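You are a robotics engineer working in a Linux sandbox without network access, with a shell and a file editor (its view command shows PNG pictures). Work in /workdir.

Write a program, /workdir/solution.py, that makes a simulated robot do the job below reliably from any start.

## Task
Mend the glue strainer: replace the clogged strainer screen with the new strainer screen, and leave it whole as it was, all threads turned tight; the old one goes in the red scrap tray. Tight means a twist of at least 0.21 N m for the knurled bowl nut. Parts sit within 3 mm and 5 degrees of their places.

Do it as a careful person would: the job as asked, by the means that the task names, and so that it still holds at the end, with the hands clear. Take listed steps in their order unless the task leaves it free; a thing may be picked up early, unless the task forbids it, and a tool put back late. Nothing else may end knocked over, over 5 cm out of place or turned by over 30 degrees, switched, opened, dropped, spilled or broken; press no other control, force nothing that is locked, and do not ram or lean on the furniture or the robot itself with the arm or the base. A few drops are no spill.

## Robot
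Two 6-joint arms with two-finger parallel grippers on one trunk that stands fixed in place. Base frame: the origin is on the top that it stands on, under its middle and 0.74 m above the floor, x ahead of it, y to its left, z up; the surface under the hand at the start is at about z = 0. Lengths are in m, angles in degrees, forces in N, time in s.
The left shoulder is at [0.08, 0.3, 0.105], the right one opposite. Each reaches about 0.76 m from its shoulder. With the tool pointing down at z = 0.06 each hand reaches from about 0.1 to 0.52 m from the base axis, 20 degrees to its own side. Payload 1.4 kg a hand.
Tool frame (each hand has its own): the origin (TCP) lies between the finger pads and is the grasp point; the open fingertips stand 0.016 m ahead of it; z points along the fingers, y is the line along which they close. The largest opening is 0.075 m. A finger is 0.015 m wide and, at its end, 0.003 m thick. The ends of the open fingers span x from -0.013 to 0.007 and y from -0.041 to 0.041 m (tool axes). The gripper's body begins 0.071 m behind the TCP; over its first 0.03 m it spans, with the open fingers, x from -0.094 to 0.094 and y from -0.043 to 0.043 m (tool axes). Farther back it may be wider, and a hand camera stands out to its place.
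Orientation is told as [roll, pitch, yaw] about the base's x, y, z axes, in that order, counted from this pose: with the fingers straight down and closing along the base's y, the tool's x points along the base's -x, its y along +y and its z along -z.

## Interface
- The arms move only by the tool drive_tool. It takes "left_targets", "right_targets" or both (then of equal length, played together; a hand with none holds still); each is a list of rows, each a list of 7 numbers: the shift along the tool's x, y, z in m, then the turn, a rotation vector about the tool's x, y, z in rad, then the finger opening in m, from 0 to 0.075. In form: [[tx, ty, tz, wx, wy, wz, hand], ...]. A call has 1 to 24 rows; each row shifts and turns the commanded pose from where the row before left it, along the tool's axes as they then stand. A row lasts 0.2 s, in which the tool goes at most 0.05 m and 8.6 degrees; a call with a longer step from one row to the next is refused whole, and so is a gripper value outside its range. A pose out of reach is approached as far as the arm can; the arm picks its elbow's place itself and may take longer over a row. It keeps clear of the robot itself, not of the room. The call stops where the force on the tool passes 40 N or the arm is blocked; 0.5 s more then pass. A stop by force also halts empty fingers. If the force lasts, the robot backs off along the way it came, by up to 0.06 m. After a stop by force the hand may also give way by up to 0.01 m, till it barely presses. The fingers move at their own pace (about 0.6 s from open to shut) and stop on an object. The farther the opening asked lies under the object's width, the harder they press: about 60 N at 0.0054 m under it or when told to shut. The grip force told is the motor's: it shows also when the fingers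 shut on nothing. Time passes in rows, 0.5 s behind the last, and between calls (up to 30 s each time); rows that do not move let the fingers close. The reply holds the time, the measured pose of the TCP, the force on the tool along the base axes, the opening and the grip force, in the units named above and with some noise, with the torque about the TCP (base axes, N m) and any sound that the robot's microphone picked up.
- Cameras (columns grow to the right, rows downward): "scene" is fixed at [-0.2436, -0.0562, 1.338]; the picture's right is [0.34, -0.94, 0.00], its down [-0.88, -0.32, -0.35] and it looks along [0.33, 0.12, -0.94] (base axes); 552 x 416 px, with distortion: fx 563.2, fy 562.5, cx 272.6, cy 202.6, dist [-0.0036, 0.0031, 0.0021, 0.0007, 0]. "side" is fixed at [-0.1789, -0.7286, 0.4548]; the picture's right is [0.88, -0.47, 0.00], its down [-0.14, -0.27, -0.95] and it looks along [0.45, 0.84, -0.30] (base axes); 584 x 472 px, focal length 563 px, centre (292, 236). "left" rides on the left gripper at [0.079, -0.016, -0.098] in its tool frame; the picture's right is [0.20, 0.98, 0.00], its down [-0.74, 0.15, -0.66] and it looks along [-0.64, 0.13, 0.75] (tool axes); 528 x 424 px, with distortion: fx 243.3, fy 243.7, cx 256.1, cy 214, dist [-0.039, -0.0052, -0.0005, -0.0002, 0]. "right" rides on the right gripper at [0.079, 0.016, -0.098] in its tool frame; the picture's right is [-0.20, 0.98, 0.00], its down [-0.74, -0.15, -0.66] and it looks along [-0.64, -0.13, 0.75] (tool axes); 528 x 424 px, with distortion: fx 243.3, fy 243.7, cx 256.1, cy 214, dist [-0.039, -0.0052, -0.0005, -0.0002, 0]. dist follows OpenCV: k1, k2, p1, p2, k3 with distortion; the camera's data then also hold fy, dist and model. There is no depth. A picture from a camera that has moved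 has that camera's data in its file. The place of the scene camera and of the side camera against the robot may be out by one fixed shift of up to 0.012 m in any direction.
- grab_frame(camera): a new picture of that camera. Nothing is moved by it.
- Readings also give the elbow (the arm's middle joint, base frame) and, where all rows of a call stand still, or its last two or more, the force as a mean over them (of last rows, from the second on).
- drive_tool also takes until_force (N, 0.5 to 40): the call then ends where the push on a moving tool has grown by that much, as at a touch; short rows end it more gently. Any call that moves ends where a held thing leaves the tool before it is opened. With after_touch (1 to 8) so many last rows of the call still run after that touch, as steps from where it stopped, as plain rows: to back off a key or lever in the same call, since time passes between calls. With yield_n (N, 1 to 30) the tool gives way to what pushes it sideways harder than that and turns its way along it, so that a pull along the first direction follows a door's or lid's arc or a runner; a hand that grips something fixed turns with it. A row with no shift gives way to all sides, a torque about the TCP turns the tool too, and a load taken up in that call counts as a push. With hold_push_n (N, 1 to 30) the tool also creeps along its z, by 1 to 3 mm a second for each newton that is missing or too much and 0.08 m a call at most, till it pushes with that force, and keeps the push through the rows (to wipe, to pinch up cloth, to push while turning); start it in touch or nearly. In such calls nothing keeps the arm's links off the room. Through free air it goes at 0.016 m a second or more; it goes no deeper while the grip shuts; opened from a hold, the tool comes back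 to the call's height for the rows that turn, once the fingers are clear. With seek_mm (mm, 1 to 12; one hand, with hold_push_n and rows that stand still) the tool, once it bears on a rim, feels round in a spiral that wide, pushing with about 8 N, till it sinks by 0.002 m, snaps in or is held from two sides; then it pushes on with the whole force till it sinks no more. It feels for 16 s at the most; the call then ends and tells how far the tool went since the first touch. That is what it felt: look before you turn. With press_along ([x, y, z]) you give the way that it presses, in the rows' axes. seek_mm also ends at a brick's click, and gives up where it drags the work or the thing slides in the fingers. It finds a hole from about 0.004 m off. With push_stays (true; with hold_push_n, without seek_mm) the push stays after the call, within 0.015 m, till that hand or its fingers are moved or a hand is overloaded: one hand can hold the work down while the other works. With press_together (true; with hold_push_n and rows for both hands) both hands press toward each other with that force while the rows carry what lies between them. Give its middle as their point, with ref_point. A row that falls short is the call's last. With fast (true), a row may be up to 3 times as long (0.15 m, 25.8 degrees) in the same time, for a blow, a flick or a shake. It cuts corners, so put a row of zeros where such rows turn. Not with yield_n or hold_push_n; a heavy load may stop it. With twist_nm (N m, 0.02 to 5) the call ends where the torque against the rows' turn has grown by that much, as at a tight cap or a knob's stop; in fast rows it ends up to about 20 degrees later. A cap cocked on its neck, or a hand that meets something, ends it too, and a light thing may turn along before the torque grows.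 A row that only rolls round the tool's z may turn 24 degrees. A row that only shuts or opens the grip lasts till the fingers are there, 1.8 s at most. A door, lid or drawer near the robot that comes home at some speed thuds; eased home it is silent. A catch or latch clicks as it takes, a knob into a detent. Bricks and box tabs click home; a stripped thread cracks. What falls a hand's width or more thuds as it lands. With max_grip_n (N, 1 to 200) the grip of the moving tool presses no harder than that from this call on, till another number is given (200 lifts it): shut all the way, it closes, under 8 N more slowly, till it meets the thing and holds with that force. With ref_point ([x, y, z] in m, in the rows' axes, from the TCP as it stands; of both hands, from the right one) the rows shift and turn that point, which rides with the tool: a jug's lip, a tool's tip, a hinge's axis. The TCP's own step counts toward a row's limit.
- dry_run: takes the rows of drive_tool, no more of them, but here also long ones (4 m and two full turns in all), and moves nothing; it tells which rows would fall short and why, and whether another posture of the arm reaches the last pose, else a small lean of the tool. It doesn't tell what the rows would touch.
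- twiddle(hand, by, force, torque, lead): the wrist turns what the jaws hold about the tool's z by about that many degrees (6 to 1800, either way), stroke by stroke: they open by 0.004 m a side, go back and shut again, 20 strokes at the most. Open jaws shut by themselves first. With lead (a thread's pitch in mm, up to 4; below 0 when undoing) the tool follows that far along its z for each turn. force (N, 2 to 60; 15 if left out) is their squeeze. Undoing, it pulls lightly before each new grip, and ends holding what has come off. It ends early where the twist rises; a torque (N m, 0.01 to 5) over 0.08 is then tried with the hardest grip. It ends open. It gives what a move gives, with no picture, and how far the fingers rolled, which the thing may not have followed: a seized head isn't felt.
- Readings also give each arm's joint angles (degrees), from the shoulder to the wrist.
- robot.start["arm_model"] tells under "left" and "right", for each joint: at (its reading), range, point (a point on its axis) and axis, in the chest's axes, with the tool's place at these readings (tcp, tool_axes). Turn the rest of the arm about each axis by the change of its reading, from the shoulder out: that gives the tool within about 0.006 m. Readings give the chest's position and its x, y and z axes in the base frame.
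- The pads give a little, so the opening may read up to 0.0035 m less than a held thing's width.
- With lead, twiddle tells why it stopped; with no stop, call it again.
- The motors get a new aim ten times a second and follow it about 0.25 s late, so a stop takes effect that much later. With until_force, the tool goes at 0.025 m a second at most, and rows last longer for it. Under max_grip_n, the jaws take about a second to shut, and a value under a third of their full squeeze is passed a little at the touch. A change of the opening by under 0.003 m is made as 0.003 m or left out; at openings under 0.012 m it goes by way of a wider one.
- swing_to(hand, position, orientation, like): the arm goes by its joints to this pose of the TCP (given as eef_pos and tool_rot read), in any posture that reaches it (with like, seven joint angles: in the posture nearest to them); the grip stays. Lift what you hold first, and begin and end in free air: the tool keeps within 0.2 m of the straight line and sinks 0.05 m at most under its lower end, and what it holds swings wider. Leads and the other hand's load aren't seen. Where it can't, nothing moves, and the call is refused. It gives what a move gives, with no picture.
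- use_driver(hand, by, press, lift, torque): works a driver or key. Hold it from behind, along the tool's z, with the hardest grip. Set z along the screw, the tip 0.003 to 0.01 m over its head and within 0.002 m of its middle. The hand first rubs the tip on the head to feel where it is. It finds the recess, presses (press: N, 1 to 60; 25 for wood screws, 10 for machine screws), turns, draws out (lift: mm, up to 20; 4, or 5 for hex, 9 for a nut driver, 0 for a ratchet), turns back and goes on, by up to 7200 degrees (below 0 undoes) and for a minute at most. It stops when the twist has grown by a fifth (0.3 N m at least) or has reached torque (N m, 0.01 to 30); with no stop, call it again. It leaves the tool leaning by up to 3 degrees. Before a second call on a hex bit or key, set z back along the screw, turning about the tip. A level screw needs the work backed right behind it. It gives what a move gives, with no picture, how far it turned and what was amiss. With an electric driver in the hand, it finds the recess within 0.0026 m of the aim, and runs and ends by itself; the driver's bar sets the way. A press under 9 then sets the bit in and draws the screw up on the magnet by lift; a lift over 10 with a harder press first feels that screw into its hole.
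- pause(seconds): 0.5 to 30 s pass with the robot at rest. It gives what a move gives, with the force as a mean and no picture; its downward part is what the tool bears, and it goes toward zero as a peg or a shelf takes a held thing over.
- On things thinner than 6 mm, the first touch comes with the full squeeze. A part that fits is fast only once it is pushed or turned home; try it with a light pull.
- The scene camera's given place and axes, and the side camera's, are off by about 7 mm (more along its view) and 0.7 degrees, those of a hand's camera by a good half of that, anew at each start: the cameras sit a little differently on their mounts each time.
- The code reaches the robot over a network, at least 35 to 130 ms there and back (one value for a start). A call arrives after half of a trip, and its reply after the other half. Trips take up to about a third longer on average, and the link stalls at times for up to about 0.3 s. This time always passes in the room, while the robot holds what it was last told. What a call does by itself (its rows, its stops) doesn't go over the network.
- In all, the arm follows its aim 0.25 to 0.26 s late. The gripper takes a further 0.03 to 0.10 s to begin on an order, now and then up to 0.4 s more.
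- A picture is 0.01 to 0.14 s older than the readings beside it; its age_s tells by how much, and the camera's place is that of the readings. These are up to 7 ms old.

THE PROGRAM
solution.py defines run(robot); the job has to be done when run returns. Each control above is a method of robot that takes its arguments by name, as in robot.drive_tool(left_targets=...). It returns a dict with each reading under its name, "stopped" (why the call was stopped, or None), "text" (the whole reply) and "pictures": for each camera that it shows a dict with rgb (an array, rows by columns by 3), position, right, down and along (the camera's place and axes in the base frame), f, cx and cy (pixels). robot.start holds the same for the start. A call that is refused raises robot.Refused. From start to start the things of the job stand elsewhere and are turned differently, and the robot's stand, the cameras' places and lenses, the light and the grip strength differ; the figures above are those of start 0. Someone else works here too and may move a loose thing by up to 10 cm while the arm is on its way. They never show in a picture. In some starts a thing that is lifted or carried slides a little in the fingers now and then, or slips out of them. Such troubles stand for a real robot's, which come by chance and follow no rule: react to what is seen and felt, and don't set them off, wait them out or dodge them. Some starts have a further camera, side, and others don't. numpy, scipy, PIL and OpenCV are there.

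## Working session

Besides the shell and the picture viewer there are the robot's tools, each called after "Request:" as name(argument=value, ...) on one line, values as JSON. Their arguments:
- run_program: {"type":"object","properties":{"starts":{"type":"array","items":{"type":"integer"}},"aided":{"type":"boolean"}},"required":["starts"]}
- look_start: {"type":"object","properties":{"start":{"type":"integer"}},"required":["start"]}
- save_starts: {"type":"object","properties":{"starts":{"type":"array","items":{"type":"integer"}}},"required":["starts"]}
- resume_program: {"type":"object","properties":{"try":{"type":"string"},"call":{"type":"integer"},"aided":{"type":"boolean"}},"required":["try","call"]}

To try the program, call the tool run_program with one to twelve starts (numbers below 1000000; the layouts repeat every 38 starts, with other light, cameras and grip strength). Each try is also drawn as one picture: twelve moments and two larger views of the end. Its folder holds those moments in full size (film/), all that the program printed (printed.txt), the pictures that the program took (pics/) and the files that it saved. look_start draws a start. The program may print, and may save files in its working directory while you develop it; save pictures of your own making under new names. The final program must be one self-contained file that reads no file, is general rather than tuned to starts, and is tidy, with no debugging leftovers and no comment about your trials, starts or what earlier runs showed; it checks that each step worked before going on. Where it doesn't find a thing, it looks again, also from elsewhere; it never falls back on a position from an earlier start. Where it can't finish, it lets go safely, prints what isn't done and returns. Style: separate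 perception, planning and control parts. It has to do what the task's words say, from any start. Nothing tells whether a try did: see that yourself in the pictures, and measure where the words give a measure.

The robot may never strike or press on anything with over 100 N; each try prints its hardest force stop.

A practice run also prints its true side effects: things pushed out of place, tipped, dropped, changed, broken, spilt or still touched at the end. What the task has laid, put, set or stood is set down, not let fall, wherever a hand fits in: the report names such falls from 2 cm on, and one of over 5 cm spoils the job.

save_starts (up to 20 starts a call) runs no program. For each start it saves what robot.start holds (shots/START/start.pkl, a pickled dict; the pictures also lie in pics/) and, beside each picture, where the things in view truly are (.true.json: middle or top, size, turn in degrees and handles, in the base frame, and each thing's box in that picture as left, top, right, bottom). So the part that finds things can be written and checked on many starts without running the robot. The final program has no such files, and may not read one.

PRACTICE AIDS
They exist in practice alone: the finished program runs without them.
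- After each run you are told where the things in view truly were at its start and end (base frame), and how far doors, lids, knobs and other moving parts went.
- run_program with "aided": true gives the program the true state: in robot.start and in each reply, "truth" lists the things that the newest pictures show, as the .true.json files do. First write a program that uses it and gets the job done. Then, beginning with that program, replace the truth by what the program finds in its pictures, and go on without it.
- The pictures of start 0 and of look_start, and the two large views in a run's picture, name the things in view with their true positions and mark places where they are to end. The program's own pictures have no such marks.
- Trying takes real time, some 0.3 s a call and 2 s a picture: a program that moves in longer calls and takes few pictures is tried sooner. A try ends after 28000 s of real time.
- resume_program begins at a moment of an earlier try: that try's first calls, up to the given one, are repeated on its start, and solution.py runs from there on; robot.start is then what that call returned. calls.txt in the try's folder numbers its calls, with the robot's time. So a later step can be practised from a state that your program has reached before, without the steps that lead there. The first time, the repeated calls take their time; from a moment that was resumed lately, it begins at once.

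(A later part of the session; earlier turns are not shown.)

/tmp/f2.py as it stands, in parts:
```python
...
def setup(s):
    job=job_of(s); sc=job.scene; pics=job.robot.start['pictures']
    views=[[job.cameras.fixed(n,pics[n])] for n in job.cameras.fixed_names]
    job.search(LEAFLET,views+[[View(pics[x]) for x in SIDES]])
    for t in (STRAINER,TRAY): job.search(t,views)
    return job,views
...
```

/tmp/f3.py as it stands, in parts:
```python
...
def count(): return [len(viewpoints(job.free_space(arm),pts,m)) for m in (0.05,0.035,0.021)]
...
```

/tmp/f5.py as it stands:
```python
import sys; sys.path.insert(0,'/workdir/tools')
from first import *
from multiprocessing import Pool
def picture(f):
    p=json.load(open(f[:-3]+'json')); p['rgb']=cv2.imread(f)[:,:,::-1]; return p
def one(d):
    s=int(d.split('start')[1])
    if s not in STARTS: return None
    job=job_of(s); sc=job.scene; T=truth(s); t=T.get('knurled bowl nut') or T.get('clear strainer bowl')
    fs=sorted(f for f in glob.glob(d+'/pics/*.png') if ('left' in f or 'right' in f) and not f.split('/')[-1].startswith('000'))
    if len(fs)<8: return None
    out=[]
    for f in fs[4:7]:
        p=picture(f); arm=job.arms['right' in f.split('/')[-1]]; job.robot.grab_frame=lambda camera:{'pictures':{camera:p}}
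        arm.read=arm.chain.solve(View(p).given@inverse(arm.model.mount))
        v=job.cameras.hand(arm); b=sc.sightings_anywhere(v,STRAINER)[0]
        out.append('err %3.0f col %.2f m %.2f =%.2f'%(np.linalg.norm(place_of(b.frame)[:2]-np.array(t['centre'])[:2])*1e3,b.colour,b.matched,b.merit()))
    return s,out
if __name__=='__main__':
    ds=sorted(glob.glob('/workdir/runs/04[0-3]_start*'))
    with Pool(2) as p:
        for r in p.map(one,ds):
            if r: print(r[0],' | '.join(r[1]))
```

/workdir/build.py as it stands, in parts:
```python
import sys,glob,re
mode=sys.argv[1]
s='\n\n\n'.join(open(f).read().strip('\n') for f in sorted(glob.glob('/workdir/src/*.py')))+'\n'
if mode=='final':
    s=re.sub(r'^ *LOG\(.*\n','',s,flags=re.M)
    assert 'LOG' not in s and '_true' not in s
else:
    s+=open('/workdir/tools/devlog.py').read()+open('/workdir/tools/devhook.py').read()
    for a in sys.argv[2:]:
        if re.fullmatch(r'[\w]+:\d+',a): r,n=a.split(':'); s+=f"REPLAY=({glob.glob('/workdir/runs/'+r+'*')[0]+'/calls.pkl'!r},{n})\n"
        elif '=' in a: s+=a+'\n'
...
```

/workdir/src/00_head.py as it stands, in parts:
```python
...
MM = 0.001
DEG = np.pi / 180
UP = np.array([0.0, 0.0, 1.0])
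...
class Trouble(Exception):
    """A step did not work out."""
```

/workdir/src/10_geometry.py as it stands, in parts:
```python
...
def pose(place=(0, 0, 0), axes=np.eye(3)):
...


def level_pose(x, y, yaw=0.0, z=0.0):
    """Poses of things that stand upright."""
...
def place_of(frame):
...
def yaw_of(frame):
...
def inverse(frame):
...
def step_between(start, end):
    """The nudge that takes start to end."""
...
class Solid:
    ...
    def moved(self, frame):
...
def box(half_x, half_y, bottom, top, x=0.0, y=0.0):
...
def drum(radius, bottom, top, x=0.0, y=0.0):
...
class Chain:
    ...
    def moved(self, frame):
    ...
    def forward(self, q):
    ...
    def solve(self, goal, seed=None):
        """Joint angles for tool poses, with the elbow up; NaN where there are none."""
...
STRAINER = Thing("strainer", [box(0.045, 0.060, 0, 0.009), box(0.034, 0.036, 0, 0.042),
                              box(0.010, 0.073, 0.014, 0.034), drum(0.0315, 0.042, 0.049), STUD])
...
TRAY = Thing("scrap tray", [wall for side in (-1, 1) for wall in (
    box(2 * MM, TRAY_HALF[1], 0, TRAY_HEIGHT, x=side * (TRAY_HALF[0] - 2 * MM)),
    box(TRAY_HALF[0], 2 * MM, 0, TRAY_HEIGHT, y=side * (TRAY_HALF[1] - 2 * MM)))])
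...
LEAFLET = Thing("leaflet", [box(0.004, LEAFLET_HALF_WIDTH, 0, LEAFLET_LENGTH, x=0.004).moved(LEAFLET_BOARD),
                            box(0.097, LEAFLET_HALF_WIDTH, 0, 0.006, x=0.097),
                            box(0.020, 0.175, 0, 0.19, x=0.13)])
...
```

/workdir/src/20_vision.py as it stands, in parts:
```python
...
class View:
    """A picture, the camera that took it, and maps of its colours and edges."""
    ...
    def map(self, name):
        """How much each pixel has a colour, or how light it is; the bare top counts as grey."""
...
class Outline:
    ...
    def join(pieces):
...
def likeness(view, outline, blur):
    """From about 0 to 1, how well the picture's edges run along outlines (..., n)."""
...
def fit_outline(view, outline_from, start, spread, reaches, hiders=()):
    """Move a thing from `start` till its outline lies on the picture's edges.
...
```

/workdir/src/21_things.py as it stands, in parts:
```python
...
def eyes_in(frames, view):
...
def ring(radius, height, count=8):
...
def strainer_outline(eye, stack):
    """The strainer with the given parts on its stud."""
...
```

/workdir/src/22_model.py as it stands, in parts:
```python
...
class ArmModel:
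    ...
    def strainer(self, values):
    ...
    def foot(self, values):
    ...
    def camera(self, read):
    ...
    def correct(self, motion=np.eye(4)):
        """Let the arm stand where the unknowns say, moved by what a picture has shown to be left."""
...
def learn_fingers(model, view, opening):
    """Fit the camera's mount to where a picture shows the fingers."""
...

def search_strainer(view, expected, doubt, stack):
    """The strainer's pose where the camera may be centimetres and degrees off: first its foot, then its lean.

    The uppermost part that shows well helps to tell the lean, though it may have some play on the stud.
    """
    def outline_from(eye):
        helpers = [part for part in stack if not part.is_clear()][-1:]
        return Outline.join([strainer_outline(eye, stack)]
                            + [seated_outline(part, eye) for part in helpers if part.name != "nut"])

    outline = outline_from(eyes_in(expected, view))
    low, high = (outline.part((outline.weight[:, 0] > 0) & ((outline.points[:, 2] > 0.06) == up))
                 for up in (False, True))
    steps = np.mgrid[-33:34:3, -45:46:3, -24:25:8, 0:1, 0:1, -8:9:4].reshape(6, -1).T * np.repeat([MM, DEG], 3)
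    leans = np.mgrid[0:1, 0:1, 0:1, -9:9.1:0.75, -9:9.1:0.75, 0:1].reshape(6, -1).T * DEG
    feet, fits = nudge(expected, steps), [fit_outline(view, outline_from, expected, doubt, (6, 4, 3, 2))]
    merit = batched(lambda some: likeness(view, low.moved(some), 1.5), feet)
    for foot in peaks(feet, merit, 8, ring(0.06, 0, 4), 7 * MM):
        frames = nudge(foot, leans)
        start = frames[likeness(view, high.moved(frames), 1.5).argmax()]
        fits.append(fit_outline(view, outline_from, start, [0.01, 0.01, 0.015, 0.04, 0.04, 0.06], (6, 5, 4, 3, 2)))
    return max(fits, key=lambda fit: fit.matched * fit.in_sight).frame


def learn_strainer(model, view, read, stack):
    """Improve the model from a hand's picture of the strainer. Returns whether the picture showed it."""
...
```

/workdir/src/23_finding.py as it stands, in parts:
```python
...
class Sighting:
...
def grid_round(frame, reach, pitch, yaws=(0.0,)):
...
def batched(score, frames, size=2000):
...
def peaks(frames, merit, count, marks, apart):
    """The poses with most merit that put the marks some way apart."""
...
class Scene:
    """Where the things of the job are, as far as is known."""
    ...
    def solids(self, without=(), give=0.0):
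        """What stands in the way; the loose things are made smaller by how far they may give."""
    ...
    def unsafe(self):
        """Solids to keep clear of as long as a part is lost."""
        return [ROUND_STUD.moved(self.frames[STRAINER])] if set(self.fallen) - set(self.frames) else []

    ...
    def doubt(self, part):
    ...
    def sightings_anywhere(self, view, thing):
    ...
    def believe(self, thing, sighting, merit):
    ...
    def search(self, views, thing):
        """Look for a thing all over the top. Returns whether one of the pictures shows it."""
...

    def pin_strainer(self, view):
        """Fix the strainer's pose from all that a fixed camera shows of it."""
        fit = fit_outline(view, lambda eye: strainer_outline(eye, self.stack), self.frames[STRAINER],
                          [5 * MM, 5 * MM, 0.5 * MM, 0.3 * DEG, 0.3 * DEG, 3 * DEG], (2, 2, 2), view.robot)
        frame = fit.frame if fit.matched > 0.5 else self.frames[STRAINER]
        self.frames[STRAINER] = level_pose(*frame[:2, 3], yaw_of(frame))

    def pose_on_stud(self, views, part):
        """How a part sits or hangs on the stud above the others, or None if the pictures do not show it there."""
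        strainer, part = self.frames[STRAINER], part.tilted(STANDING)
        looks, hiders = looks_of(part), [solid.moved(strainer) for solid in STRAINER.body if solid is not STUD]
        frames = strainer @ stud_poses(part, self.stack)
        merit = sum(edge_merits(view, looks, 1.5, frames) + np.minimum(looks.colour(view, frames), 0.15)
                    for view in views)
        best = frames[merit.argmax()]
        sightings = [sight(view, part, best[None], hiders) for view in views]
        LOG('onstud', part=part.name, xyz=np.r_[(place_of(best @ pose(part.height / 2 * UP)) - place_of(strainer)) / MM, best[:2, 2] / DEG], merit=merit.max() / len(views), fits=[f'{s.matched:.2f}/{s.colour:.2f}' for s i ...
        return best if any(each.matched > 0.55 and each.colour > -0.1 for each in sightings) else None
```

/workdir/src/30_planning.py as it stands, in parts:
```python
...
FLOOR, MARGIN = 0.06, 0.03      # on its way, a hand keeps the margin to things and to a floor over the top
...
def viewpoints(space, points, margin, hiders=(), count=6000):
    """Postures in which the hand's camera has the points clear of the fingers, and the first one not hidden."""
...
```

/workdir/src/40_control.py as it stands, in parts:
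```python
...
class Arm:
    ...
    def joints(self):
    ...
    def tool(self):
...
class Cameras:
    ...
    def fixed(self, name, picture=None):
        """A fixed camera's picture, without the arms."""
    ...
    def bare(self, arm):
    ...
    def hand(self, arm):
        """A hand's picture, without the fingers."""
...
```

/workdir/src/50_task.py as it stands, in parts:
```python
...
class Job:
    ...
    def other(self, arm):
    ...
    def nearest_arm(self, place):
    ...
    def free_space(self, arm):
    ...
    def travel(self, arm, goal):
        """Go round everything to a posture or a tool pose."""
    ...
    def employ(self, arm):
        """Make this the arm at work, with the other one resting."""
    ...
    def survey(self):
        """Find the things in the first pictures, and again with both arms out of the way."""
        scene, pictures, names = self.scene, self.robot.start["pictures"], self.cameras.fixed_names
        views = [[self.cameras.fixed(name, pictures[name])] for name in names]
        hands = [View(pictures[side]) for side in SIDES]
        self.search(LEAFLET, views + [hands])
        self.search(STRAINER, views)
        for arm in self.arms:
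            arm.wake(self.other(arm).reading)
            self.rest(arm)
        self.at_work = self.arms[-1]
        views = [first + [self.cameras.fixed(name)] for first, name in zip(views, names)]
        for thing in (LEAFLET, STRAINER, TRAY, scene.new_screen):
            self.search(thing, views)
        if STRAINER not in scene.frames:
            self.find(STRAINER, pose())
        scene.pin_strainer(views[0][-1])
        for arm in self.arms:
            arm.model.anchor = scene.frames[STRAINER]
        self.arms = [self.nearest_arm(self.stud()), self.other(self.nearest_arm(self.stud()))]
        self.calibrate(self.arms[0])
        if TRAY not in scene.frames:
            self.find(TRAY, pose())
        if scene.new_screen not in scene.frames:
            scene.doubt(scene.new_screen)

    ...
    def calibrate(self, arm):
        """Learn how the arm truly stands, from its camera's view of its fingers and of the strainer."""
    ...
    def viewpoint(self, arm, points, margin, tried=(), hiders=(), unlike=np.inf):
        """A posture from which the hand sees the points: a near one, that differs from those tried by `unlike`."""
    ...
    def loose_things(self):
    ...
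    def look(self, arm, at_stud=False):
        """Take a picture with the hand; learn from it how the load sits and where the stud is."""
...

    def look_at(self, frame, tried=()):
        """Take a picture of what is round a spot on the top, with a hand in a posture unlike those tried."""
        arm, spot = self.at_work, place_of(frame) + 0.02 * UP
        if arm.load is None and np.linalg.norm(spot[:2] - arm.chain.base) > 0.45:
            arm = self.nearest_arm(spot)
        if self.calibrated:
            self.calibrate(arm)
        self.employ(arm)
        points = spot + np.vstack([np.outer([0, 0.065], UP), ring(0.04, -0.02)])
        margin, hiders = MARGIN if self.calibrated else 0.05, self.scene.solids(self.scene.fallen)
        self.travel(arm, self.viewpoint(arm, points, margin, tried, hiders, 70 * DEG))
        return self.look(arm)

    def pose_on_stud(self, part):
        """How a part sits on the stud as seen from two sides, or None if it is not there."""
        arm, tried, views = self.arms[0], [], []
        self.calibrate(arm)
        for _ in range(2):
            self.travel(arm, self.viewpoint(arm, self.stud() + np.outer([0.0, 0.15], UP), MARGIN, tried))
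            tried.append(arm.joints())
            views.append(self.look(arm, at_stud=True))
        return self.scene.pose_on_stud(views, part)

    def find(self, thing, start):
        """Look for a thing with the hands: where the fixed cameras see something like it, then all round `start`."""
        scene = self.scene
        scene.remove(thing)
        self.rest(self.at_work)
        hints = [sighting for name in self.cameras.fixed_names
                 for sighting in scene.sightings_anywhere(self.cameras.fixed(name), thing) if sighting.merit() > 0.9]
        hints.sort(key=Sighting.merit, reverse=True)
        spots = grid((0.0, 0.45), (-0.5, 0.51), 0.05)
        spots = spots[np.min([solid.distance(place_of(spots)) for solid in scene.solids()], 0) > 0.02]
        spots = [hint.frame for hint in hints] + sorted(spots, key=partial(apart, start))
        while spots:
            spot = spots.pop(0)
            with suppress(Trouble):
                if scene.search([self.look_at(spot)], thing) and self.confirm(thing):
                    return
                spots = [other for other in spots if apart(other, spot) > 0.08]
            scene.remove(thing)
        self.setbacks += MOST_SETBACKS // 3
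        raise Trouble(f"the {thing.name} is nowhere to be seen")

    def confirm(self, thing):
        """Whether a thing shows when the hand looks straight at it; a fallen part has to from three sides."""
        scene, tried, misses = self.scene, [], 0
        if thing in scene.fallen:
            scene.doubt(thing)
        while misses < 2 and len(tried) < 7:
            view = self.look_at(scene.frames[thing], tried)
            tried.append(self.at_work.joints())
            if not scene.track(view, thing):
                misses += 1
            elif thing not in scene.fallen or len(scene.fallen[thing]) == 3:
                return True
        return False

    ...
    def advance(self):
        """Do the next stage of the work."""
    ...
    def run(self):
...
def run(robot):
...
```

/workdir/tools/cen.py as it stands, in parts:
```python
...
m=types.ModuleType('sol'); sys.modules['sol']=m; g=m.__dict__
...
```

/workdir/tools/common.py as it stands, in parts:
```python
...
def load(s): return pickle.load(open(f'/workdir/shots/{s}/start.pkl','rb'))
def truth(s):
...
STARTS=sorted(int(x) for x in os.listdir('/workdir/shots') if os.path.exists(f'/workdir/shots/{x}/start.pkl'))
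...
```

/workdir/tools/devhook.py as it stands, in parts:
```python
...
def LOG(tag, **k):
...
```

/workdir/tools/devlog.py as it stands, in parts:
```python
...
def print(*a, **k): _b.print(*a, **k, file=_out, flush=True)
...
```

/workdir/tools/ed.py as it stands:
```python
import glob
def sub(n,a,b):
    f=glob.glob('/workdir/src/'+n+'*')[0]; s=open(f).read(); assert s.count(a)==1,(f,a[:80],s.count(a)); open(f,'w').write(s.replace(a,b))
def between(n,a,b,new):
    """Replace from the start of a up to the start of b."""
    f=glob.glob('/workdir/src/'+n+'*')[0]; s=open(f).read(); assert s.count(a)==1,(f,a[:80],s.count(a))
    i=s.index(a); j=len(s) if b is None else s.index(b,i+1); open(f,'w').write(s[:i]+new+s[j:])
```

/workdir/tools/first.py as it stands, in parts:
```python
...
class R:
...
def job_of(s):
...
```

```bash
cd /workdir; sed -i "s#ds=sorted(glob.glob('/workdir/runs/04\[0-3\]_start\*'))#ds=list({d.split('start')[1]:d for d in sorted(glob.glob('/workdir/runs/0[1-4]*_start*')) if glob.glob(d+'/pics/011_*png') or glob.glob(d+'/pics/012_*png')}.values())#" /tmp/f5.py; OMP_NUM_THREADS=1 python /tmp/f5.py 2>&1 | tail -40
```

```text
0 err  11 col 1.10 m 0.41 =1.49 | err  11 col 1.70 m 0.65 =2.31 | err   6 col 1.45 m 0.62 =1.99
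12 err  11 col 1.28 m 0.75 =1.94 | err  17 col 1.37 m 0.70 =2.07 | err  17 col 1.19 m 0.49 =1.65
2 err   7 col 1.30 m 0.34 =1.63 | err  30 col 1.36 m 0.28 =1.61 | err  23 col 1.32 m 0.43 =1.74
27 err   6 col 0.71 m 0.64 =1.34 | err  10 col 1.48 m 0.69 =2.18 | err   7 col 1.57 m 0.56 =2.08
6 err  11 col 0.67 m 0.62 =1.27 | err  20 col 1.64 m 0.69 =2.34 | err  11 col 0.88 m 0.66 =1.51
4 err  31 col 1.18 m 0.43 =1.60 | err  15 col 1.28 m 0.42 =1.66 | err   8 col 1.11 m 0.23 =1.32
20 err   9 col 0.64 m 0.71 =1.34 | err  15 col 1.66 m 0.73 =2.36 | err  11 col 1.64 m 0.62 =2.21
5 err  16 col 1.46 m 0.48 =1.91 | err  11 col 1.38 m 0.64 =2.01 | err  13 col 1.17 m 0.49 =1.61
1 err  16 col 1.10 m 0.54 =1.58 | err  17 col 1.48 m 0.72 =2.15 | err  17 col 1.07 m 0.59 =1.65
10 err  18 col 1.06 m 0.34 =1.38 | err   7 col 1.25 m 0.56 =1.77 | err  22 col 1.76 m 0.76 =2.52
11 err  36 col 0.94 m 0.43 =1.32 | err  13 col 1.39 m 0.54 =1.90 | err  16 col 0.96 m 0.40 =1.31
13 err   6 col 0.94 m 0.35 =1.25 | err  18 col 1.65 m 0.70 =2.33 | err  12 col 1.33 m 0.37 =1.66
14 err   3 col 1.34 m 0.58 =1.86 | err   8 col 1.72 m 0.68 =2.37 | err   2 col 0.90 m 0.62 =1.47
3 err   8 col 1.41 m 0.75 =2.10 | err   7 col 1.38 m 0.45 =1.80 | err   5 col 1.41 m 0.70 =2.03
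7 err  12 col 0.80 m 0.62 =1.34 | err  10 col 1.24 m 0.67 =1.85 | err  10 col 1.05 m 0.62 =1.61
9 err   4 col 1.22 m 0.57 =1.74 | err  15 col 1.67 m 0.69 =2.30 | err   6 col 1.10 m 0.66 =1.71
15 err  11 col 1.08 m 0.49 =1.52 | err   3 col 1.42 m 0.62 =2.01 | err   5 col 1.15 m 0.64 =1.70
16 err   5 col 1.18 m 0.59 =1.73 | err  12 col 1.61 m 0.70 =2.23 | err   7 col 1.35 m 0.58 =1.86
17 err  11 col 1.43 m 0.59 =1.99 | err  22 col 1.55 m 0.43 =1.96 | err  15 col 1.29 m 0.44 =1.73
18 err   9 col 1.16 m 0.61 =1.72 | err   6 col 1.75 m 0.69 =2.44 | err   6 col 1.14 m 0.69 =1.82
19 err  14 col 1.20 m 0.51 =1.67 | err   5 col 1.42 m 0.67 =2.08 | err  13 col 1.01 m 0.46 =1.41
21 err  12 col 0.99 m 0.39 =1.33 | err  12 col 1.58 m 0.74 =2.29 | err  16 col 1.11 m 0.61 =1.64
22 err   8 col 1.25 m 0.66 =1.83 | err  18 col 1.29 m 0.64 =1.92 | err  12 col 1.00 m 0.62 =1.57
23 err   7 col 1.20 m 0.67 =1.81 | err  25 col 1.50 m 0.78 =2.28 | err  18 col 1.21 m 0.38 =1.55
24 err  15 col 1.26 m 0.61 =1.82 | err  18 col 1.59 m 0.39 =1.96 | err  24 col 0.93 m 0.63 =1.51
25 err  19 col 1.24 m 0.33 =1.54 | err  12 col 1.68 m 0.69 =2.34 | err  13 col 1.44 m 0.55 =1.94
26 err   9 col 1.28 m 0.59 =1.83 | err  17 col 1.29 m 0.55 =1.84 | err  19 col 0.83 m 0.44 =1.27
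28 err  23 col 1.31 m 0.61 =1.91 | err  13 col 1.29 m 0.28 =1.54 | err  22 col 0.98 m 0.73 =1.70
30 err   2 col 0.97 m 0.67 =1.58 | err   8 col 1.26 m 0.61 =1.82 | err   8 col 1.76 m 0.73 =2.49
29 err  23 col 1.19 m 0.54 =1.73 | err  30 col 1.52 m 0.38 =1.85 | err  30 col 1.03 m 0.40 =1.39
31 err  13 col 1.01 m 0.53 =1.47 | err  19 col 1.46 m 0.67 =2.09 | err  18 col 1.01 m 0.60 =1.60
32 err  12 col 1.04 m 0.57 =1.54 | err  31 col 1.42 m 0.72 =2.14 | err  22 col 1.11 m 0.66 =1.76
33 err   8 col 1.03 m 0.44 =1.43 | err   6 col 1.39 m 0.66 =2.01 | err  11 col 1.15 m 0.44 =1.57
34 err   8 col 0.73 m 0.65 =1.39 | err   5 col 1.56 m 0.68 =2.19 | err   9 col 1.51 m 0.66 =2.12
35 err  12 col 1.10 m 0.64 =1.66 | err  29 col 1.29 m 0.55 =1.79 | err  22 col 1.46 m 0.50 =1.96
36 err   8 col 1.24 m 0.54 =1.75 | err  19 col 1.60 m 0.70 =2.23 | err  14 col 1.50 m 0.42 =1.87
37 err  15 col 1.20 m 0.53 =1.70 | err  16 col 1.60 m 0.64 =2.17 | err  12 col 1.52 m 0.59 =2.06
185 err   7 col 0.83 m 0.63 =1.39 | err   8 col 1.28 m 0.51 =1.76 | err   9 col 0.84 m 0.61 =1.36
```

```bash
cd /workdir; sed -n 225,292p src/10_geometry.py; cat > /tmp/f6.py <<'E'
"""Replay the calibration of runs offline."""
import sys; sys.path.insert(0,'/workdir/tools'); sys.path.insert(0,'/tmp')
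from f2 import *
import cen
def picture(f):
    p=json.load(open(f[:-3]+'json')); p['rgb']=cv2.imread(f)[:,:,::-1]; return p
def one(a):
    d,first=a; s=int(d.split('start')[1])
    if s not in STARTS: return None
    fs=sorted(f for f in glob.glob(d+'/pics/*.png') if ('left' in f or 'right' in f) and int(f.split('/')[-1].split('_')[0])>=first)
    if len(fs)<10: return None
    job,views=setup(s); sc=job.scene; sc.pin_strainer(views[0][0] if len(sys.argv)<2 else views[0])
    if first>1: sc.stack[0]=sc.new_screen
    arm=job.arms['right' in fs[0].split('/')[-1]]; m=arm.model; m.anchor=sc.frames[STRAINER]; out=[]; last={}
    cen.g['LOG']=lambda tag,**k: last.update(k) if tag=='strainer' else None
    for i,f in enumerate(fs[:10 if first==1 else 5]):
        p=picture(f); job.robot.grab_frame=lambda camera:{'pictures':{camera:p}}
        arm.read=arm.chain.solve(View(p).given@inverse(m.mount))
        if i<4: learn_fingers(m,job.cameras.bare(arm),(0.075,0.045,0.025,0.075)[i]); continue
        v=job.cameras.hand(arm); m.correct(); ex=m.strainer(m.values); C=m.doubt(arm.read,ex,m.camera(arm.read))
        ok=learn_strainer(m,v,arm.read,sc.stack); st=step_between(ex,last['fit'].frame)
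        res=step_between(m.chain.moved(m.foot(m.values)).forward(arm.joints()),arm.tool())
        out.append('%s%.2f d%.1f r%.0f/%.1f'%(' ' if ok else 'X',last['fit'].matched,np.sqrt(st@np.linalg.solve(C,st)),np.linalg.norm(res[:3])*1e3,np.linalg.norm(res[3:])/DEG))
    return s,out
if __name__=='__main__':
    ds=list({d.split('start')[1]:d for d in sorted(glob.glob('/workdir/runs/0[1-4]*_start*')) if glob.glob(d+'/pics/011_*png') or glob.glob(d+'/pics/012_*png')}.values())
    with Pool(2) as p:
        for r in p.map(one,[(d,1) for d in ds]+[('/workdir/runs/043_start185',429)]):
            if r: print('%3d'%r[0],' |'.join(r[1]))
E
OMP_NUM_THREADS=1 python /tmp/f6.py 2>&1 | tail -42
```

```text
    one_way: bool       # whether its two ends differ
    tilt: float = STANDING

    def is_clear(self):
        return self.tint == "glassy"

    def is_flat(self):
        return self.height < 2 * self.radius

    def lies(self):
        return abs(np.sin(self.tilt)) > abs(np.cos(self.tilt))

    def top(self):
        return abs(np.cos(self.tilt)) * self.height + abs(np.sin(self.tilt)) * 2 * self.radius

    def tilted(self, tilt):
        return replace(self, tilt=tilt)

    def shape(self):
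        """Where its underside and its axis are in its frame."""
        axes = turn([0, self.tilt, 0])
        return pose(self.top() / 2 * UP - self.height / 2 * axes[:, 2], axes)

    @property
    def body(self):
        return [drum(self.radius, 0, self.height).moved(self.shape())]


def strainer_parts():
    """The parts on the stud from the bottom up, and the new screen."""
    def part(name, sizes, tint, squeeze, pitch, one_way=False):
        return Part(name, *np.array(sizes) * MM, tint, squeeze, pitch * DEG, one_way)

    stack = [part("clogged screen", (17.4, 62, 13.4, 0, 42, 50, 34), "brass", 25, 20),
             part("retainer", (18.4, 11, 4.8, 0, 104, 144, 1.5), "blue", 35, 10),
             part("bowl", (27.6, 82, 4.8, 0, 42, 66, 50), "glassy", 25, 25, one_way=True),
             part("collar", (12.35, 9, 4.8, 0, 124, 144, 1.5), "red", 35, 10),
             part("nut", (15.9, 18, 4.1, 5, 133, 144, 3), "brass", 60, 10, one_way=True)]
    return stack, part("new screen", (17.4, 62, 13.4, 0, 42, 50, 34), "any", 25, 20)


HUB_RADIUS = 8.3 * MM
BOWL_WALL, BOWL_TOP, BOWL_PLAY = 2.5 * MM, 6 * MM, 7.7 * MM      # the play is that round the screen
STUD_RADIUS, STUD_TOP = 4 * MM, 143.4 * MM
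THREAD_PITCH, THREAD_TURNS = 1.25 * MM, 6
STUD = drum(STUD_RADIUS, 0.042, STUD_TOP)
ROUND_STUD = drum(0.035, 0.042, 0.15)       # where a lost part may be caught
STRAINER = Thing("strainer", [box(0.045, 0.060, 0, 0.009), box(0.034, 0.036, 0, 0.042),
                              box(0.010, 0.073, 0.014, 0.034), drum(0.0315, 0.042, 0.049), STUD])

TRAY_HALF, TRAY_FLOOR, TRAY_HEIGHT = (0.065, 0.055), 0.004, 0.030
TRAY = Thing("scrap tray", [wall for side in (-1, 1) for wall in (
    box(2 * MM, TRAY_HALF[1], 0, TRAY_HEIGHT, x=side * (TRAY_HALF[0] - 2 * MM)),
    box(TRAY_HALF[0], 2 * MM, 0, TRAY_HEIGHT, y=side * (TRAY_HALF[1] - 2 * MM)))])

# The leaflet's frame lies in the middle of its front edge, x pointing to its back.
LEAFLET_HALF_WIDTH, LEAFLET_LENGTH = 0.21, 0.306
LEAFLET_BOARD = pose(axes=turn([0, 30 * DEG, 0]))
LEAFLET = Thing("leaflet", [box(0.004, LEAFLET_HALF_WIDTH, 0, LEAFLET_LENGTH, x=0.004).moved(LEAFLET_BOARD),
                            box(0.097, LEAFLET_HALF_WIDTH, 0, 0.006, x=0.097),
                            box(0.020, 0.175, 0, 0.19, x=0.13)])

BENCH = np.array([(-0.23, 0.42), (-0.62, 0.62)])    # how far the top reaches from the strainer, in x and y

MAST = [drum(0.051, 0, 0.05), drum(0.046, 0, 0.075), drum(0.036, 0, 0.11, x=-0.004),
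        capsule((-0.015, 0, 0.11), (-0.165, 0, 0.55), 0.022)]

FINGER_TIP = 16 * MM
  0  0.87 d0.5 r0/0.1 | 0.87 d2.1 r0/0.3 | 0.89 d0.9 r0/0.1 | 0.91 d1.9 r1/0.2 | 0.88 d0.7 r0/0.2 | 0.81 d0.7 r0/0.1
 12  0.94 d2.1 r1/0.1 | 0.83 d2.6 r1/0.3 | 0.87 d1.3 r1/0.1 | 0.85 d2.9 r1/0.2 | 0.89 d1.7 r1/0.1 | 0.88 d1.2 r1/0.2
  2  0.84 d1.0 r0/0.0 | 0.81 d3.5 r2/0.5 | 0.79 d2.3 r1/0.2 | 0.93 d1.7 r1/0.3 | 0.75 d2.2 r1/0.3 | 0.88 d2.3 r1/0.3
 27  0.86 d0.4 r0/0.0 | 0.79 d2.3 r1/0.2 | 0.72 d1.0 r1/0.1 | 0.80 d1.5 r1/0.2 | 0.82 d1.8 r1/0.2 | 0.84 d1.6 r1/0.1
  6  0.74 d0.9 r0/0.0 | 0.82 d1.9 r1/0.2 | 0.86 d1.3 r1/0.2 | 0.84 d1.0 r0/0.1 | 0.91 d1.9 r1/0.1 | 0.80 d1.4 r1/0.3
  4  0.85 d2.2 r1/0.2 | 0.83 d4.0 r5/1.2 | 0.79 d3.0 r1/0.3 | 0.85 d1.3 r1/0.1 | 0.85 d1.5 r1/0.2 | 0.93 d2.7 r1/0.4
 20  0.87 d1.6 r0/0.1 | 0.87 d1.5 r0/0.2 | 0.84 d0.7 r0/0.1 | 0.76 d1.1 r1/0.2 | 0.86 d1.5 r1/0.2 | 0.96 d1.5 r0/0.1
  5  0.96 d1.1 r0/0.0 | 0.81 d2.0 r1/0.2 | 0.87 d1.1 r1/0.1 | 0.93 d1.7 r1/0.1 | 0.90 d3.0 r1/0.1 | 0.88 d1.6 r1/0.1
  1  0.79 d1.4 r0/0.0 | 0.84 d2.6 r1/0.2 | 0.81 d1.7 r1/0.1 | 0.84 d0.8 r0/0.1 | 0.81 d0.7 r0/0.2 | 0.88 d1.2 r0/0.3
 10  0.88 d1.0 r0/0.0 | 0.88 d2.6 r0/0.1 | 0.85 d1.5 r1/0.1 | 0.89 d1.1 r1/0.1 | 0.85 d0.7 r0/0.0 | 0.85 d1.9 r1/0.1
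 11  0.84 d3.6 r5/1.1 | 0.87 d4.4 r4/0.5 | 0.70 d2.5 r1/0.3 | 0.75 d3.7 r2/0.5 | 0.80 d1.0 r1/0.1 | 0.78 d0.7 r0/0.1
 13  0.90 d1.7 r0/0.1 | 0.86 d3.8 r2/0.3 | 0.90 d0.8 r0/0.1 | 0.85 d2.3 r1/0.2 | 0.88 d0.6 r0/0.1 | 0.85 d2.0 r0/0.2
 14  0.87 d1.0 r0/0.0 | 0.83 d2.0 r0/0.1 | 0.85 d1.2 r1/0.1 | 0.94 d1.6 r1/0.3 | 0.82 d1.4 r0/0.2 | 0.80 d2.3 r1/0.4
  3  0.91 d1.1 r0/0.0 | 0.88 d1.7 r0/0.1 | 0.86 d0.9 r0/0.1 | 0.91 d1.9 r1/0.2 | 0.91 d1.1 r1/0.1 | 0.89 d1.1 r0/0.1
  7  0.84 d1.1 r0/0.0 | 0.94 d2.0 r1/0.3 | 0.88 d3.5 r2/0.4 | 0.78 d2.0 r1/0.1 | 0.82 d1.8 r0/0.1 | 0.86 d1.5 r1/0.2
  9  0.88 d2.2 r1/0.3 | 0.88 d2.0 r0/0.1 | 0.93 d0.8 r0/0.1 | 0.86 d1.4 r0/0.3 | 0.89 d1.5 r0/0.2 | 0.90 d1.3 r0/0.1
 15  0.93 d2.5 r1/0.3 | 0.86 d2.8 r1/0.6 | 0.93 d1.1 r0/0.0 | 0.83 d3.1 r1/0.3 | 0.84 d2.1 r1/0.2 | 0.85 d1.4 r1/0.3
 16  0.86 d0.6 r0/0.0 | 0.82 d2.0 r0/0.1 | 0.84 d1.0 r0/0.1 | 0.93 d2.6 r1/0.3 | 0.89 d1.6 r0/0.2 | 0.89 d0.8 r0/0.1
 17  0.89 d1.3 r0/0.0 | 0.84 d2.5 r1/0.1 | 0.86 d1.9 r1/0.1 | 0.86 d1.5 r1/0.2 | 0.84 d1.4 r0/0.0 | 0.85 d1.8 r1/0.2
 18  0.87 d1.2 r0/0.0 | 0.83 d2.2 r1/0.2 | 0.85 d1.9 r1/0.1 | 0.91 d0.9 r0/0.1 | 0.77 d1.5 r1/0.1 | 0.89 d1.3 r1/0.2
 19  0.86 d1.8 r1/0.1 | 0.93 d2.4 r1/0.1 | 0.88 d1.5 r0/0.2 | 0.85 d1.9 r1/0.1 | 0.86 d0.8 r0/0.2 | 0.96 d0.6 r0/0.1
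 21  0.88 d1.3 r0/0.1 | 0.88 d2.4 r1/0.3 | 0.93 d1.0 r0/0.2 | 0.89 d1.3 r1/0.2 | 0.88 d0.9 r1/0.1 | 0.85 d1.3 r1/0.1
 22  0.87 d2.6 r1/0.2 | 0.80 d2.8 r1/0.3 | 0.85 d1.2 r0/0.0 | 0.87 d1.1 r1/0.2 | 0.84 d0.8 r1/0.1 | 0.84 d1.1 r1/0.1
 23  0.97 d1.7 r1/0.2 | 0.88 d2.4 r1/0.4 | 0.90 d1.7 r1/0.1 | 0.93 d1.3 r0/0.2 | 0.92 d2.5 r2/0.3 | 0.87 d2.6 r1/0.2
 24  0.88 d1.4 r1/0.2 | 0.88 d2.1 r1/0.2 | 0.83 d1.8 r0/0.1 | 0.90 d2.6 r2/0.3 | 0.85 d1.9 r1/0.3 | 0.83 d2.7 r2/0.2
 25  0.86 d1.3 r0/0.1 | 0.81 d2.9 r1/0.4 | 0.82 d1.3 r0/0.2 | 0.95 d2.5 r1/0.3 | 0.80 d1.4 r0/0.1 | 0.80 d1.1 r0/0.1
 26  0.87 d0.6 r0/0.0 | 0.84 d1.9 r1/0.3 | 0.82 d2.3 r1/0.0 | 0.84 d1.3 r1/0.1 | 0.83 d1.8 r1/0.1 | 0.77 d2.3 r1/0.1
 28  0.83 d1.2 r0/0.0 | 0.85 d2.4 r0/0.1 | 0.83 d3.1 r1/0.1 | 0.79 d1.8 r1/0.1 | 0.78 d1.5 r1/0.2 | 0.81 d1.9 r1/0.2
 30  0.87 d1.6 r0/0.0 | 0.84 d4.3 r2/0.9 | 0.83 d1.9 r1/0.3 | 0.83 d0.6 r1/0.1 | 0.85 d2.9 r1/0.4 | 0.95 d2.3 r1/0.4
 29  0.90 d2.6 r1/0.3 | 0.84 d3.6 r2/0.6 | 0.76 d2.3 r1/0.3 | 0.85 d2.4 r2/0.3 | 0.92 d3.4 r1/0.3 | 0.86 d1.1 r1/0.2
 31  0.86 d1.7 r0/0.0 | 0.79 d2.8 r1/0.2 | 0.70 d1.1 r0/0.1 | 0.81 d0.9 r0/0.1 | 0.74 d1.6 r1/0.1 | 0.82 d2.1 r1/0.2
 32  0.88 d2.0 r1/0.1 | 0.86 d4.4 r4/0.5 | 0.86 d3.0 r1/0.2 | 0.90 d1.6 r1/0.1 | 0.88 d1.7 r1/0.3 | 0.77 d1.6 r1/0.3
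 33  0.76 d1.7 r0/0.1 | 0.82 d2.7 r0/0.2 | 0.68 d1.3 r1/0.1 | 0.82 d0.9 r0/0.1 | 0.76 d1.9 r1/0.2 | 0.83 d1.6 r1/0.3
 34  0.84 d1.4 r0/0.1 | 0.85 d2.7 r1/0.4 | 0.80 d1.3 r1/0.2 | 0.85 d2.6 r0/0.1 | 0.79 d2.5 r1/0.3 | 0.75 d2.3 r1/0.2
 35 X0.47 d7.7 r0/0.0 | 0.81 d3.9 r6/1.4 | 0.88 d2.4 r0/0.2 | 0.86 d1.4 r1/0.1 | 0.87 d1.3 r1/0.1 | 0.77 d0.9 r0/0.2
 36  0.91 d0.8 r0/0.0 | 0.91 d2.3 r0/0.1 | 0.92 d1.0 r0/0.1 | 0.92 d2.6 r1/0.3 | 0.82 d1.0 r1/0.0 | 0.88 d0.8 r0/0.1
 37  0.89 d1.0 r0/0.0 | 0.85 d2.8 r1/0.2 | 0.87 d1.9 r1/0.2 | 0.96 d2.2 r1/0.3 | 0.94 d1.1 r0/0.2 | 0.81 d0.6 r0/0.1
185  0.85 d1.4 r0/0.0 | 0.93 d3.3 r2/0.3 | 0.85 d1.4 r0/0.1 | 0.83 d1.9 r1/0.3 | 0.82 d0.8 r0/0.1 | 0.85 d1.6 r1/0.2
```

```bash
cd /workdir; ls runs/043_start185/pics | grep -v json | tail -22 | tr '\n' ' '; cat > /tmp/f7.py <<'E'
import sys; sys.path.insert(0,'/workdir/tools'); sys.path.insert(0,'/tmp')
exec(open('/tmp/f6.py').read().split("if __name__")[0].replace('len(fs)<10','len(fs)<5'))
print(one(('/workdir/runs/043_start185',429)))
E
OMP_NUM_THREADS=1 python /tmp/f7.py
```

```text
292_left.png 295_scene.png 298_left.png 300_left.png 305_left.png 307_left.png 310_left.png 316_left.png 319_scene.png 322_left.png 324_left.png 329_left.png 331_left.png 335_left.png 347_left.png 349_left.png 424_scene.png 429_right.png 431_right.png 433_right.png 435_right.png 436_right.png (185, [' 0.71 d21.6 r75/16.3'])
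```

```bash
cd /workdir; grep -n "^def box" -A6 src/10_geometry.py; cat > /tmp/e50.py <<'E'
import sys; sys.path.insert(0,'/workdir/tools')
from ed import *
sub('10','''ROUND_STUD = drum(0.035, 0.042, 0.15)       # where a lost part may be caught
''','''ROUND_STUD = drum(0.035, 0.042, 0.15)       # where a lost part may be caught
STRAINER_ZONE = box(0.16, 0.3, 0, 0.155, x=0.2)     # where the strainer may stand
''')
sub('22','''    return max(fits, key=lambda fit: fit.matched * fit.in_sight).frame
''','''
    def worth(fit):
        step = step_between(expected, fit.frame)
        return fit.matched * fit.in_sight * (step @ np.linalg.solve(doubt, step) < MOST_SURPRISE ** 2)

    return max(fits, key=worth).frame
''')
sub('22','''def search_strainer(view, expected, doubt, stack):''','''MOST_SURPRISE = 8       # standard deviations by which the strainer may show off its expected pose


def search_strainer(view, expected, doubt, stack):''')
sub('23','''        """Solids to keep clear of as long as a part is lost."""
''','''        """Solids to keep clear of as long as the strainer has not been found, or a part is lost."""
        if STRAINER not in self.frames:
            return [STRAINER_ZONE]
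''')
between('23','    def pin_strainer(self, view):','    def pose_on_stud(self, views, part):','''    def pin_strainer(self, views):
        """Fix the strainer's pose from all that a fixed camera's pictures show of it."""
        rough, outline_from = level_pose(*self.frames[STRAINER][:2, 3], 0.0), partial(strainer_outline, stack=self.stack)
        frames, fits = grid_round(rough, 0.04, 2 * MM, self.SEARCH[STRAINER][3]), []
        for view in views:
            outline = outline_from(eyes_in(rough, view))
            merit = batched(lambda some: likeness(view, outline.moved(some), 1.0), frames)
            fits += [fit_outline(view, outline_from, start, [5 * MM, 5 * MM, 0.5 * MM, 0.3 * DEG, 0.3 * DEG, 3 * DEG],
                                 (2, 2, 2), view.robot)
                     for start in [self.frames[STRAINER], *peaks(frames, merit, 3, ring(0.06, 0, 4), 5 * MM)]]
        fit = max(fits, key=lambda fit: fit.matched * fit.in_sight)
        frame = fit.frame if fit.matched > 0.5 else self.frames[STRAINER]
        self.frames[STRAINER] = level_pose(*frame[:2, 3], yaw_of(frame))

''')
E
cp -r src old/src_043; python /tmp/e50.py; cat > /tmp/f8.py <<'E'
import sys; sys.path.insert(0,'/workdir/tools'); sys.path.insert(0,'/tmp')
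from first import *
from multiprocessing import Pool
import time
def old_pin(self, view):
    fit = fit_outline(view, lambda eye: strainer_outline(eye, self.stack), self.frames[STRAINER],[5 * MM, 5 * MM, 0.5 * MM, 0.3 * DEG, 0.3 * DEG, 3 * DEG], (2, 2, 2), view.robot)
    frame = fit.frame if fit.matched > 0.5 else self.frames[STRAINER]
    self.frames[STRAINER] = level_pose(*frame[:2, 3], yaw_of(frame)); return fit.matched
def one(s):
    job=job_of(s); sc=job.scene; T=truth(s); t=T.get('knurled bowl nut') or T.get('clear strainer bowl'); c=np.array(t['centre'])[:2]
    v=job.cameras.fixed('scene',job.robot.start['pictures']['scene']); b=sc.sightings_anywhere(v,STRAINER)[0]; sc.believe(STRAINER,b,0); f0=sc.frames[STRAINER]
    err=lambda: np.linalg.norm(place_of(sc.frames[STRAINER])[:2]-c)*1e3
    m=old_pin(sc,v); a=sc.frames[STRAINER]; out=[m,err()]
    r=np.random.default_rng(s)
    for f in (f0,level_pose(*(c+r.uniform(-0.033,0.033,2)),yaw_of(a)+r.uniform(-8,8)*DEG)):
        sc.frames[STRAINER]=f; t0=time.time(); sc.pin_strainer([v]); out+=[err(),abs(yaw_of(sc.frames[STRAINER])-yaw_of(a))/DEG]
    return [s]+out+[time.time()-t0,yaw_of(a)/DEG,*c]
if __name__=='__main__':
    with Pool(2) as p: R=np.array(p.map(one,STARTS))
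    np.set_printoptions(precision=2)
    print(np.percentile(R,[0,50,90,100],axis=0)); print(R[(R[:,[2,3,5]].max(1)>5)|(R[:,[4,6]].max(1)>1.5)])
E
OMP_NUM_THREADS=1 python /tmp/f8.py
```

```text
116:def box(half_x, half_y, bottom, top, x=0.0, y=0.0):
117-    return Solid(pose((x, y, (bottom + top) / 2)), (half_x, half_y, (top - bottom) / 2))
118-
119-
120-def drum(radius, bottom, top, x=0.0, y=0.0):
121-    return Solid(pose((x, y, (bottom + top) / 2)), (radius, radius, (top - bottom) / 2), True)
122-
[[   0.      0.55    0.04    0.04    0.      0.08    0.      0.49   -1.22    0.12   -0.05]
 [1039.5     0.91    0.72    0.75    0.07    0.72    0.13    0.61    0.21    0.17    0.15]
 [1102.3     0.95    1.29    1.28    0.53    1.26    0.75    0.69    0.61    0.17    0.15]
 [1119.      0.98   11.     10.94    1.66   10.97    2.67    0.78    1.65    0.17    0.15]]
[[   9.      0.84    8.15    8.19    0.05    8.24    0.31    0.62    0.76    0.17    0.15]
 [1009.      0.85    1.14    1.14    0.      0.62    1.97    0.62    0.75    0.17    0.15]
 [1029.      0.91    1.3     2.76    1.66    2.56    1.65    0.7     1.36    0.12    0.1 ]
 [1059.      0.8     4.73    5.3     0.49    5.43    0.57    0.61   -0.39    0.17    0.15]
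 [1062.      0.83    2.3     2.3     0.      1.35    2.67    0.53   -0.3     0.17    0.15]
 [1095.      0.9    11.     10.94    0.07   10.97    0.08    0.52    1.65    0.17    0.15]
 [1099.      0.92    0.41    0.71    0.04    2.12    1.6     0.51    0.69    0.12    0.1 ]]
```

```bash
cd /workdir; cat > /tmp/e51.py <<'E'
import sys; sys.path.insert(0,'/workdir/tools')
from ed import *
sub('23','''        rough, outline_from = level_pose(*self.frames[STRAINER][:2, 3], 0.0), partial(strainer_outline, stack=self.stack)
        frames, fits = grid_round(rough, 0.04, 2 * MM, self.SEARCH[STRAINER][3]), []
''','''        rough, outline_from = self.frames[STRAINER], partial(strainer_outline, stack=self.stack)
        frames, fits = grid_round(rough, 0.04, 2 * MM, np.arange(-12, 13, 4) * DEG), []
''')
sub('23','''for start in [self.frames[STRAINER], *peaks(''','''for start in [rough, *peaks(''')
sub('23','''        frame = fit.frame if fit.matched > 0.5 else self.frames[STRAINER]
''','''        frame = fit.frame if fit.matched > 0.5 else rough
''')
sub('50','''        for thing in (LEAFLET, STRAINER, TRAY, scene.new_screen):
            self.search(thing, views)
        if STRAINER not in scene.frames:
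            self.find(STRAINER, pose())
        scene.pin_strainer(views[0][-1])
        for arm in self.arms:
''','''        self.search(LEAFLET, views)
        if not self.search(STRAINER, views) and STRAINER not in scene.frames:
            self.find(STRAINER, STRAINER_ZONE.frame)
        scene.pin_strainer(views[0])
        self.search(TRAY, views)
        self.search(scene.new_screen, views)
        for arm in self.arms:
''')
between('50','    def look_at(self, frame, tried=()):','    def pose_on_stud(self, part):','''    def look_for(self, thing, frame, tried=()):
        """Take a picture of a spot on the top where a thing may be, with a hand in a posture unlike those tried."""
        arm, spot = self.at_work, place_of(frame) + 0.02 * UP
        points = spot + np.vstack([np.outer([0, 0.065], UP), ring(0.04, -0.02)])
        margin, hiders = MARGIN if self.calibrated else 0.05, self.scene.solids([thing, *self.scene.fallen])
        if arm.load is None:
            first = self.nearest_arm(spot) if np.linalg.norm(spot[:2] - arm.chain.base) > 0.45 else arm
            arm = next((each for each in (first, self.other(first))
                        if len(viewpoints(self.free_space(each), points, margin, hiders))), arm)
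        if self.calibrated:
            self.calibrate(arm)
        self.employ(arm)
        self.travel(arm, self.viewpoint(arm, points, margin, tried, hiders, 70 * DEG))
        return self.look(arm)

''')
sub('50','if scene.search([self.look_at(spot)], thing) and','if scene.search([self.look_for(thing, spot)], thing) and')
sub('50','view = self.look_at(scene.frames[thing], tried)','view = self.look_for(thing, scene.frames[thing], tried)')
E
python /tmp/e51.py; grep -n "look_at" src/* tools/*.py; grep -n "def viewpoint" -A12 src/50*; cat tools/x_resume.py | head -30; cat tools/devhook.py
```

```text
168:    def viewpoint(self, arm, points, margin, tried=(), hiders=(), unlike=np.inf):
169-        """A posture from which the hand sees the points: a near one, that differs from those tried by `unlike`."""
170-        for share in (1, 0.7):
171-            postures = viewpoints(self.free_space(arm), points, share * margin, hiders)
172-            if len(postures):
173-                effort = np.linalg.norm(postures - arm.joints(), axis=1)
174-                novelty = np.linalg.norm(postures[:, None] - tried, axis=2).min(1) if tried else 0
175-                LOG('viewpoints', n=len(postures))
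176-                return postures[(np.minimum(novelty, unlike) - 0.2 * effort).argmax()]
177-        raise Trouble("there is no place to look from")
178-
179-    def loose_things(self):
180-        return [thing for thing in self.scene.frames if thing is not STRAINER and self.scene.knows(thing)]

# ---- dev: survey from a log, then go on from a hand-made state
_STATE = {}
def _run(robot):
    import pickle
    L = []
    with open('/workdir/runs/%s/calls.pkl' % _STATE['run'], 'rb') as f:
        try:
            while True: L.append(pickle.load(f))
        except EOFError: pass
    now = robot.start; robot.start = L[0][2]; robot._replay = L[1:60]
    job = Job(robot); job.survey(); robot._replay = []; job.survey = lambda: None
    scene = job.scene; parts = {p.name: p for p in scene.stack + [scene.new_screen]}
    for name, xy in _STATE['aside'].items():
        scene.remove(parts[name]); scene.frames[parts[name]] = level_pose(*xy)
    if 'stack' in _STATE:
        scene.stack[:] = [parts[n] for n in _STATE['stack']]
        for p in scene.stack: scene.frames.pop(p, None)
    scene.lose(parts[_STATE['lost']]); job.turns_out = 6; job.stack_is_sure = False
    for arm in job.arms:
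        arm.wake(now); arm.jaws = round(arm.opening(), 4) if arm is job.at_work else FULL_OPENING
    advance, count = job.advance, [0]
    def limited():
        count[0] += 1
        if count[0] > _STATE['stages']: job.setbacks = 99; raise Trouble('enough')
        advance()
    job.advance = limited
    job.run()


import time as _time
np.set_printoptions(precision=1, suppress=True, linewidth=220)
_R = [None]; _HOOK = [None]; _T0 = _time.process_time()
_NAMES = {'nut': 'knurled bowl nut', 'collar': 'red sealing collar', 'bowl': 'clear strainer bowl', 'retainer': 'blue screen retainer',
          'clogged screen': 'clogged strainer screen', 'new screen': 'new strainer screen', 'scrap tray': 'red scrap tray'}
def _true(name):
    t = _R[0].truth.get(_NAMES.get(name))
    return '%s y%.0f t%.0f' % (np.array(t['centre']) * 1e3, t['yaw'], t['tilt']) if t else None
def LOG(tag, **k):
    if _HOOK[0]: _HOOK[0](tag, k)
    r = _R[0]; out = []
    if tag == 'sight':
        b = k['best']
        if b.frame is None: return
        out = [k['thing'], 'tilt %.0f yaw %.0f' % (getattr(b.thing, 'tilt', 0) / DEG, yaw_of(b.frame) / DEG), 'n', k['n'], 'at', place_of(b.frame) * 1e3, 'col %.2f sight %.2f match %.2f merit %.2f' % (b.colour, b.in_sight, b.matched, b.merit())]
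    elif tag == 'held':
        b = k['best']; out = [b.thing.name, 'step', step_between(k['before'], b.frame) / np.repeat([MM, DEG], 3), 'col %.2f match %.2f' % (b.colour, b.matched)]
    elif tag == 'strainer':
        f = k['fit']; tip = lambda F: carry(F, np.array([[0, 0, .14]]))[0]
        out = ['sight %.2f match %.2f' % (f.in_sight, f.matched), 'tip', (tip(f.frame) - tip(k['expected'])) * 1e3]
    elif tag == 'DROP':
        out = [k['part'].name, 'tool', place_of(k['arm'].tool()) * 1e3]
        for wait in (0, 1.0, 3.0):
            if wait: r.pause(seconds=wait)
            r.truth.pop(_NAMES[k['part'].name], None)
            for cam in [c for c in ('scene', 'side') if c in r.start['pictures']]: r.grab_frame(camera=cam)
            out += ['|', _true(k['part'].name)]
    elif tag == 'travel': out = [k['arm'].side, len(k['route']), k['route'][-1] / DEG, k['margin']]
    else:
        for n, v in k.items():
            if n == 'arm':
                out += ['tool', place_of(v.tool()) * 1e3, 'lag', step_between(v.aim, v.chain.forward(v.read))[[0, 1, 2, 5]] / [MM, MM, MM, DEG], 'F', v.value('force'), 'M', np.round(v.value('torque'), 2).tolist(), 'op', v.opening()]
                if v.load is not None:
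                    F = v.load_frame(); out += ['| load', carry(F, np.array([[0, 0, v.load.top() / 2]]))[0] * 1e3, 'tilt', F[:2, 2] / DEG, 'true', _true(v.load.name)]
            elif n not in ('view', 'job'): out += [n, np.round(v, 4) if isinstance(v, float) else v]
    print('%3d %5.1f %3.0f %s' % (r.n, r.t, _time.process_time() - _T0, tag), *out)
_run = run
def run(robot):
    _R[0] = _Rec(robot, globals().get('REPLAY'))
    try: _run(_R[0])
    except Exception:
        import traceback; print(traceback.format_exc()); _b.print('CRASH', traceback.format_exc()[-300:])
    _b.print(*[l[:90] for l in open('out.txt').read().splitlines() if l.startswith(('Done', 'Stopped'))], '| troubles', open('out.txt').read().count('TROUBLE'))
```

```bash
cd /workdir; cat > /tmp/e52.py <<'E'
import sys; sys.path.insert(0,'/workdir/tools')
from ed import *
between('50','    def viewpoint(self, arm, points, margin, tried=(), hiders=(), unlike=np.inf):','    def loose_things(self):','''    def viewpoints(self, arm, points, margin, hiders):
        """Postures from which the hand sees the points; with less margin, if there are no others."""
        postures = viewpoints(self.free_space(arm), points, margin, hiders)
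        return postures if len(postures) else viewpoints(self.free_space(arm), points, 0.7 * margin, hiders)

    def viewpoint(self, arm, points, margin, tried=(), hiders=(), unlike=np.inf):
        """The best of these postures: a near one, that differs from those tried by `unlike`."""
        postures = self.viewpoints(arm, points, margin, hiders)
        if not len(postures):
            raise Trouble("there is no place to look from")
        effort = np.linalg.norm(postures - arm.joints(), axis=1)
        novelty = np.linalg.norm(postures[:, None] - tried, axis=2).min(1) if tried else 0
        LOG('viewpoints', n=len(postures))
        return postures[(np.minimum(novelty, unlike) - 0.2 * effort).argmax()]

''')
sub('50','''                        if len(viewpoints(self.free_space(each), points, margin, hiders))), arm)''','''                        if len(self.viewpoints(each, points, margin, hiders))), arm)''')
E
python /tmp/e52.py; cat > tools/x_nofix.py <<'E'

# ---- dev: the fixed cameras do not make out some things; stop after a few stages
_BLIND, _STAGES = ['strainer'], 0
_anywhere = Scene.sightings_anywhere
def _blind(self, view, thing):
    return [Sighting(thing, None, 0, 0, 0)] if thing.name in _BLIND and not view.height_doubt else _anywhere(self, view, thing)
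Scene.sightings_anywhere = _blind
def _run(robot):
    job = Job(robot); advance, count = job.advance, [0]
    def limited():
        if not count[0]: _b.print('t %.0f' % robot.t, {t.name: (place_of(f)[:2] * 1e3).round().tolist() for t, f in job.scene.frames.items()})
        count[0] += 1
        if count[0] > _STAGES: job.setbacks = 99; raise Trouble('enough')
        advance()
    job.advance = limited
    job.run()
E
python build.py dev tools/x_nofix.py
```

```text
2706 lines
```

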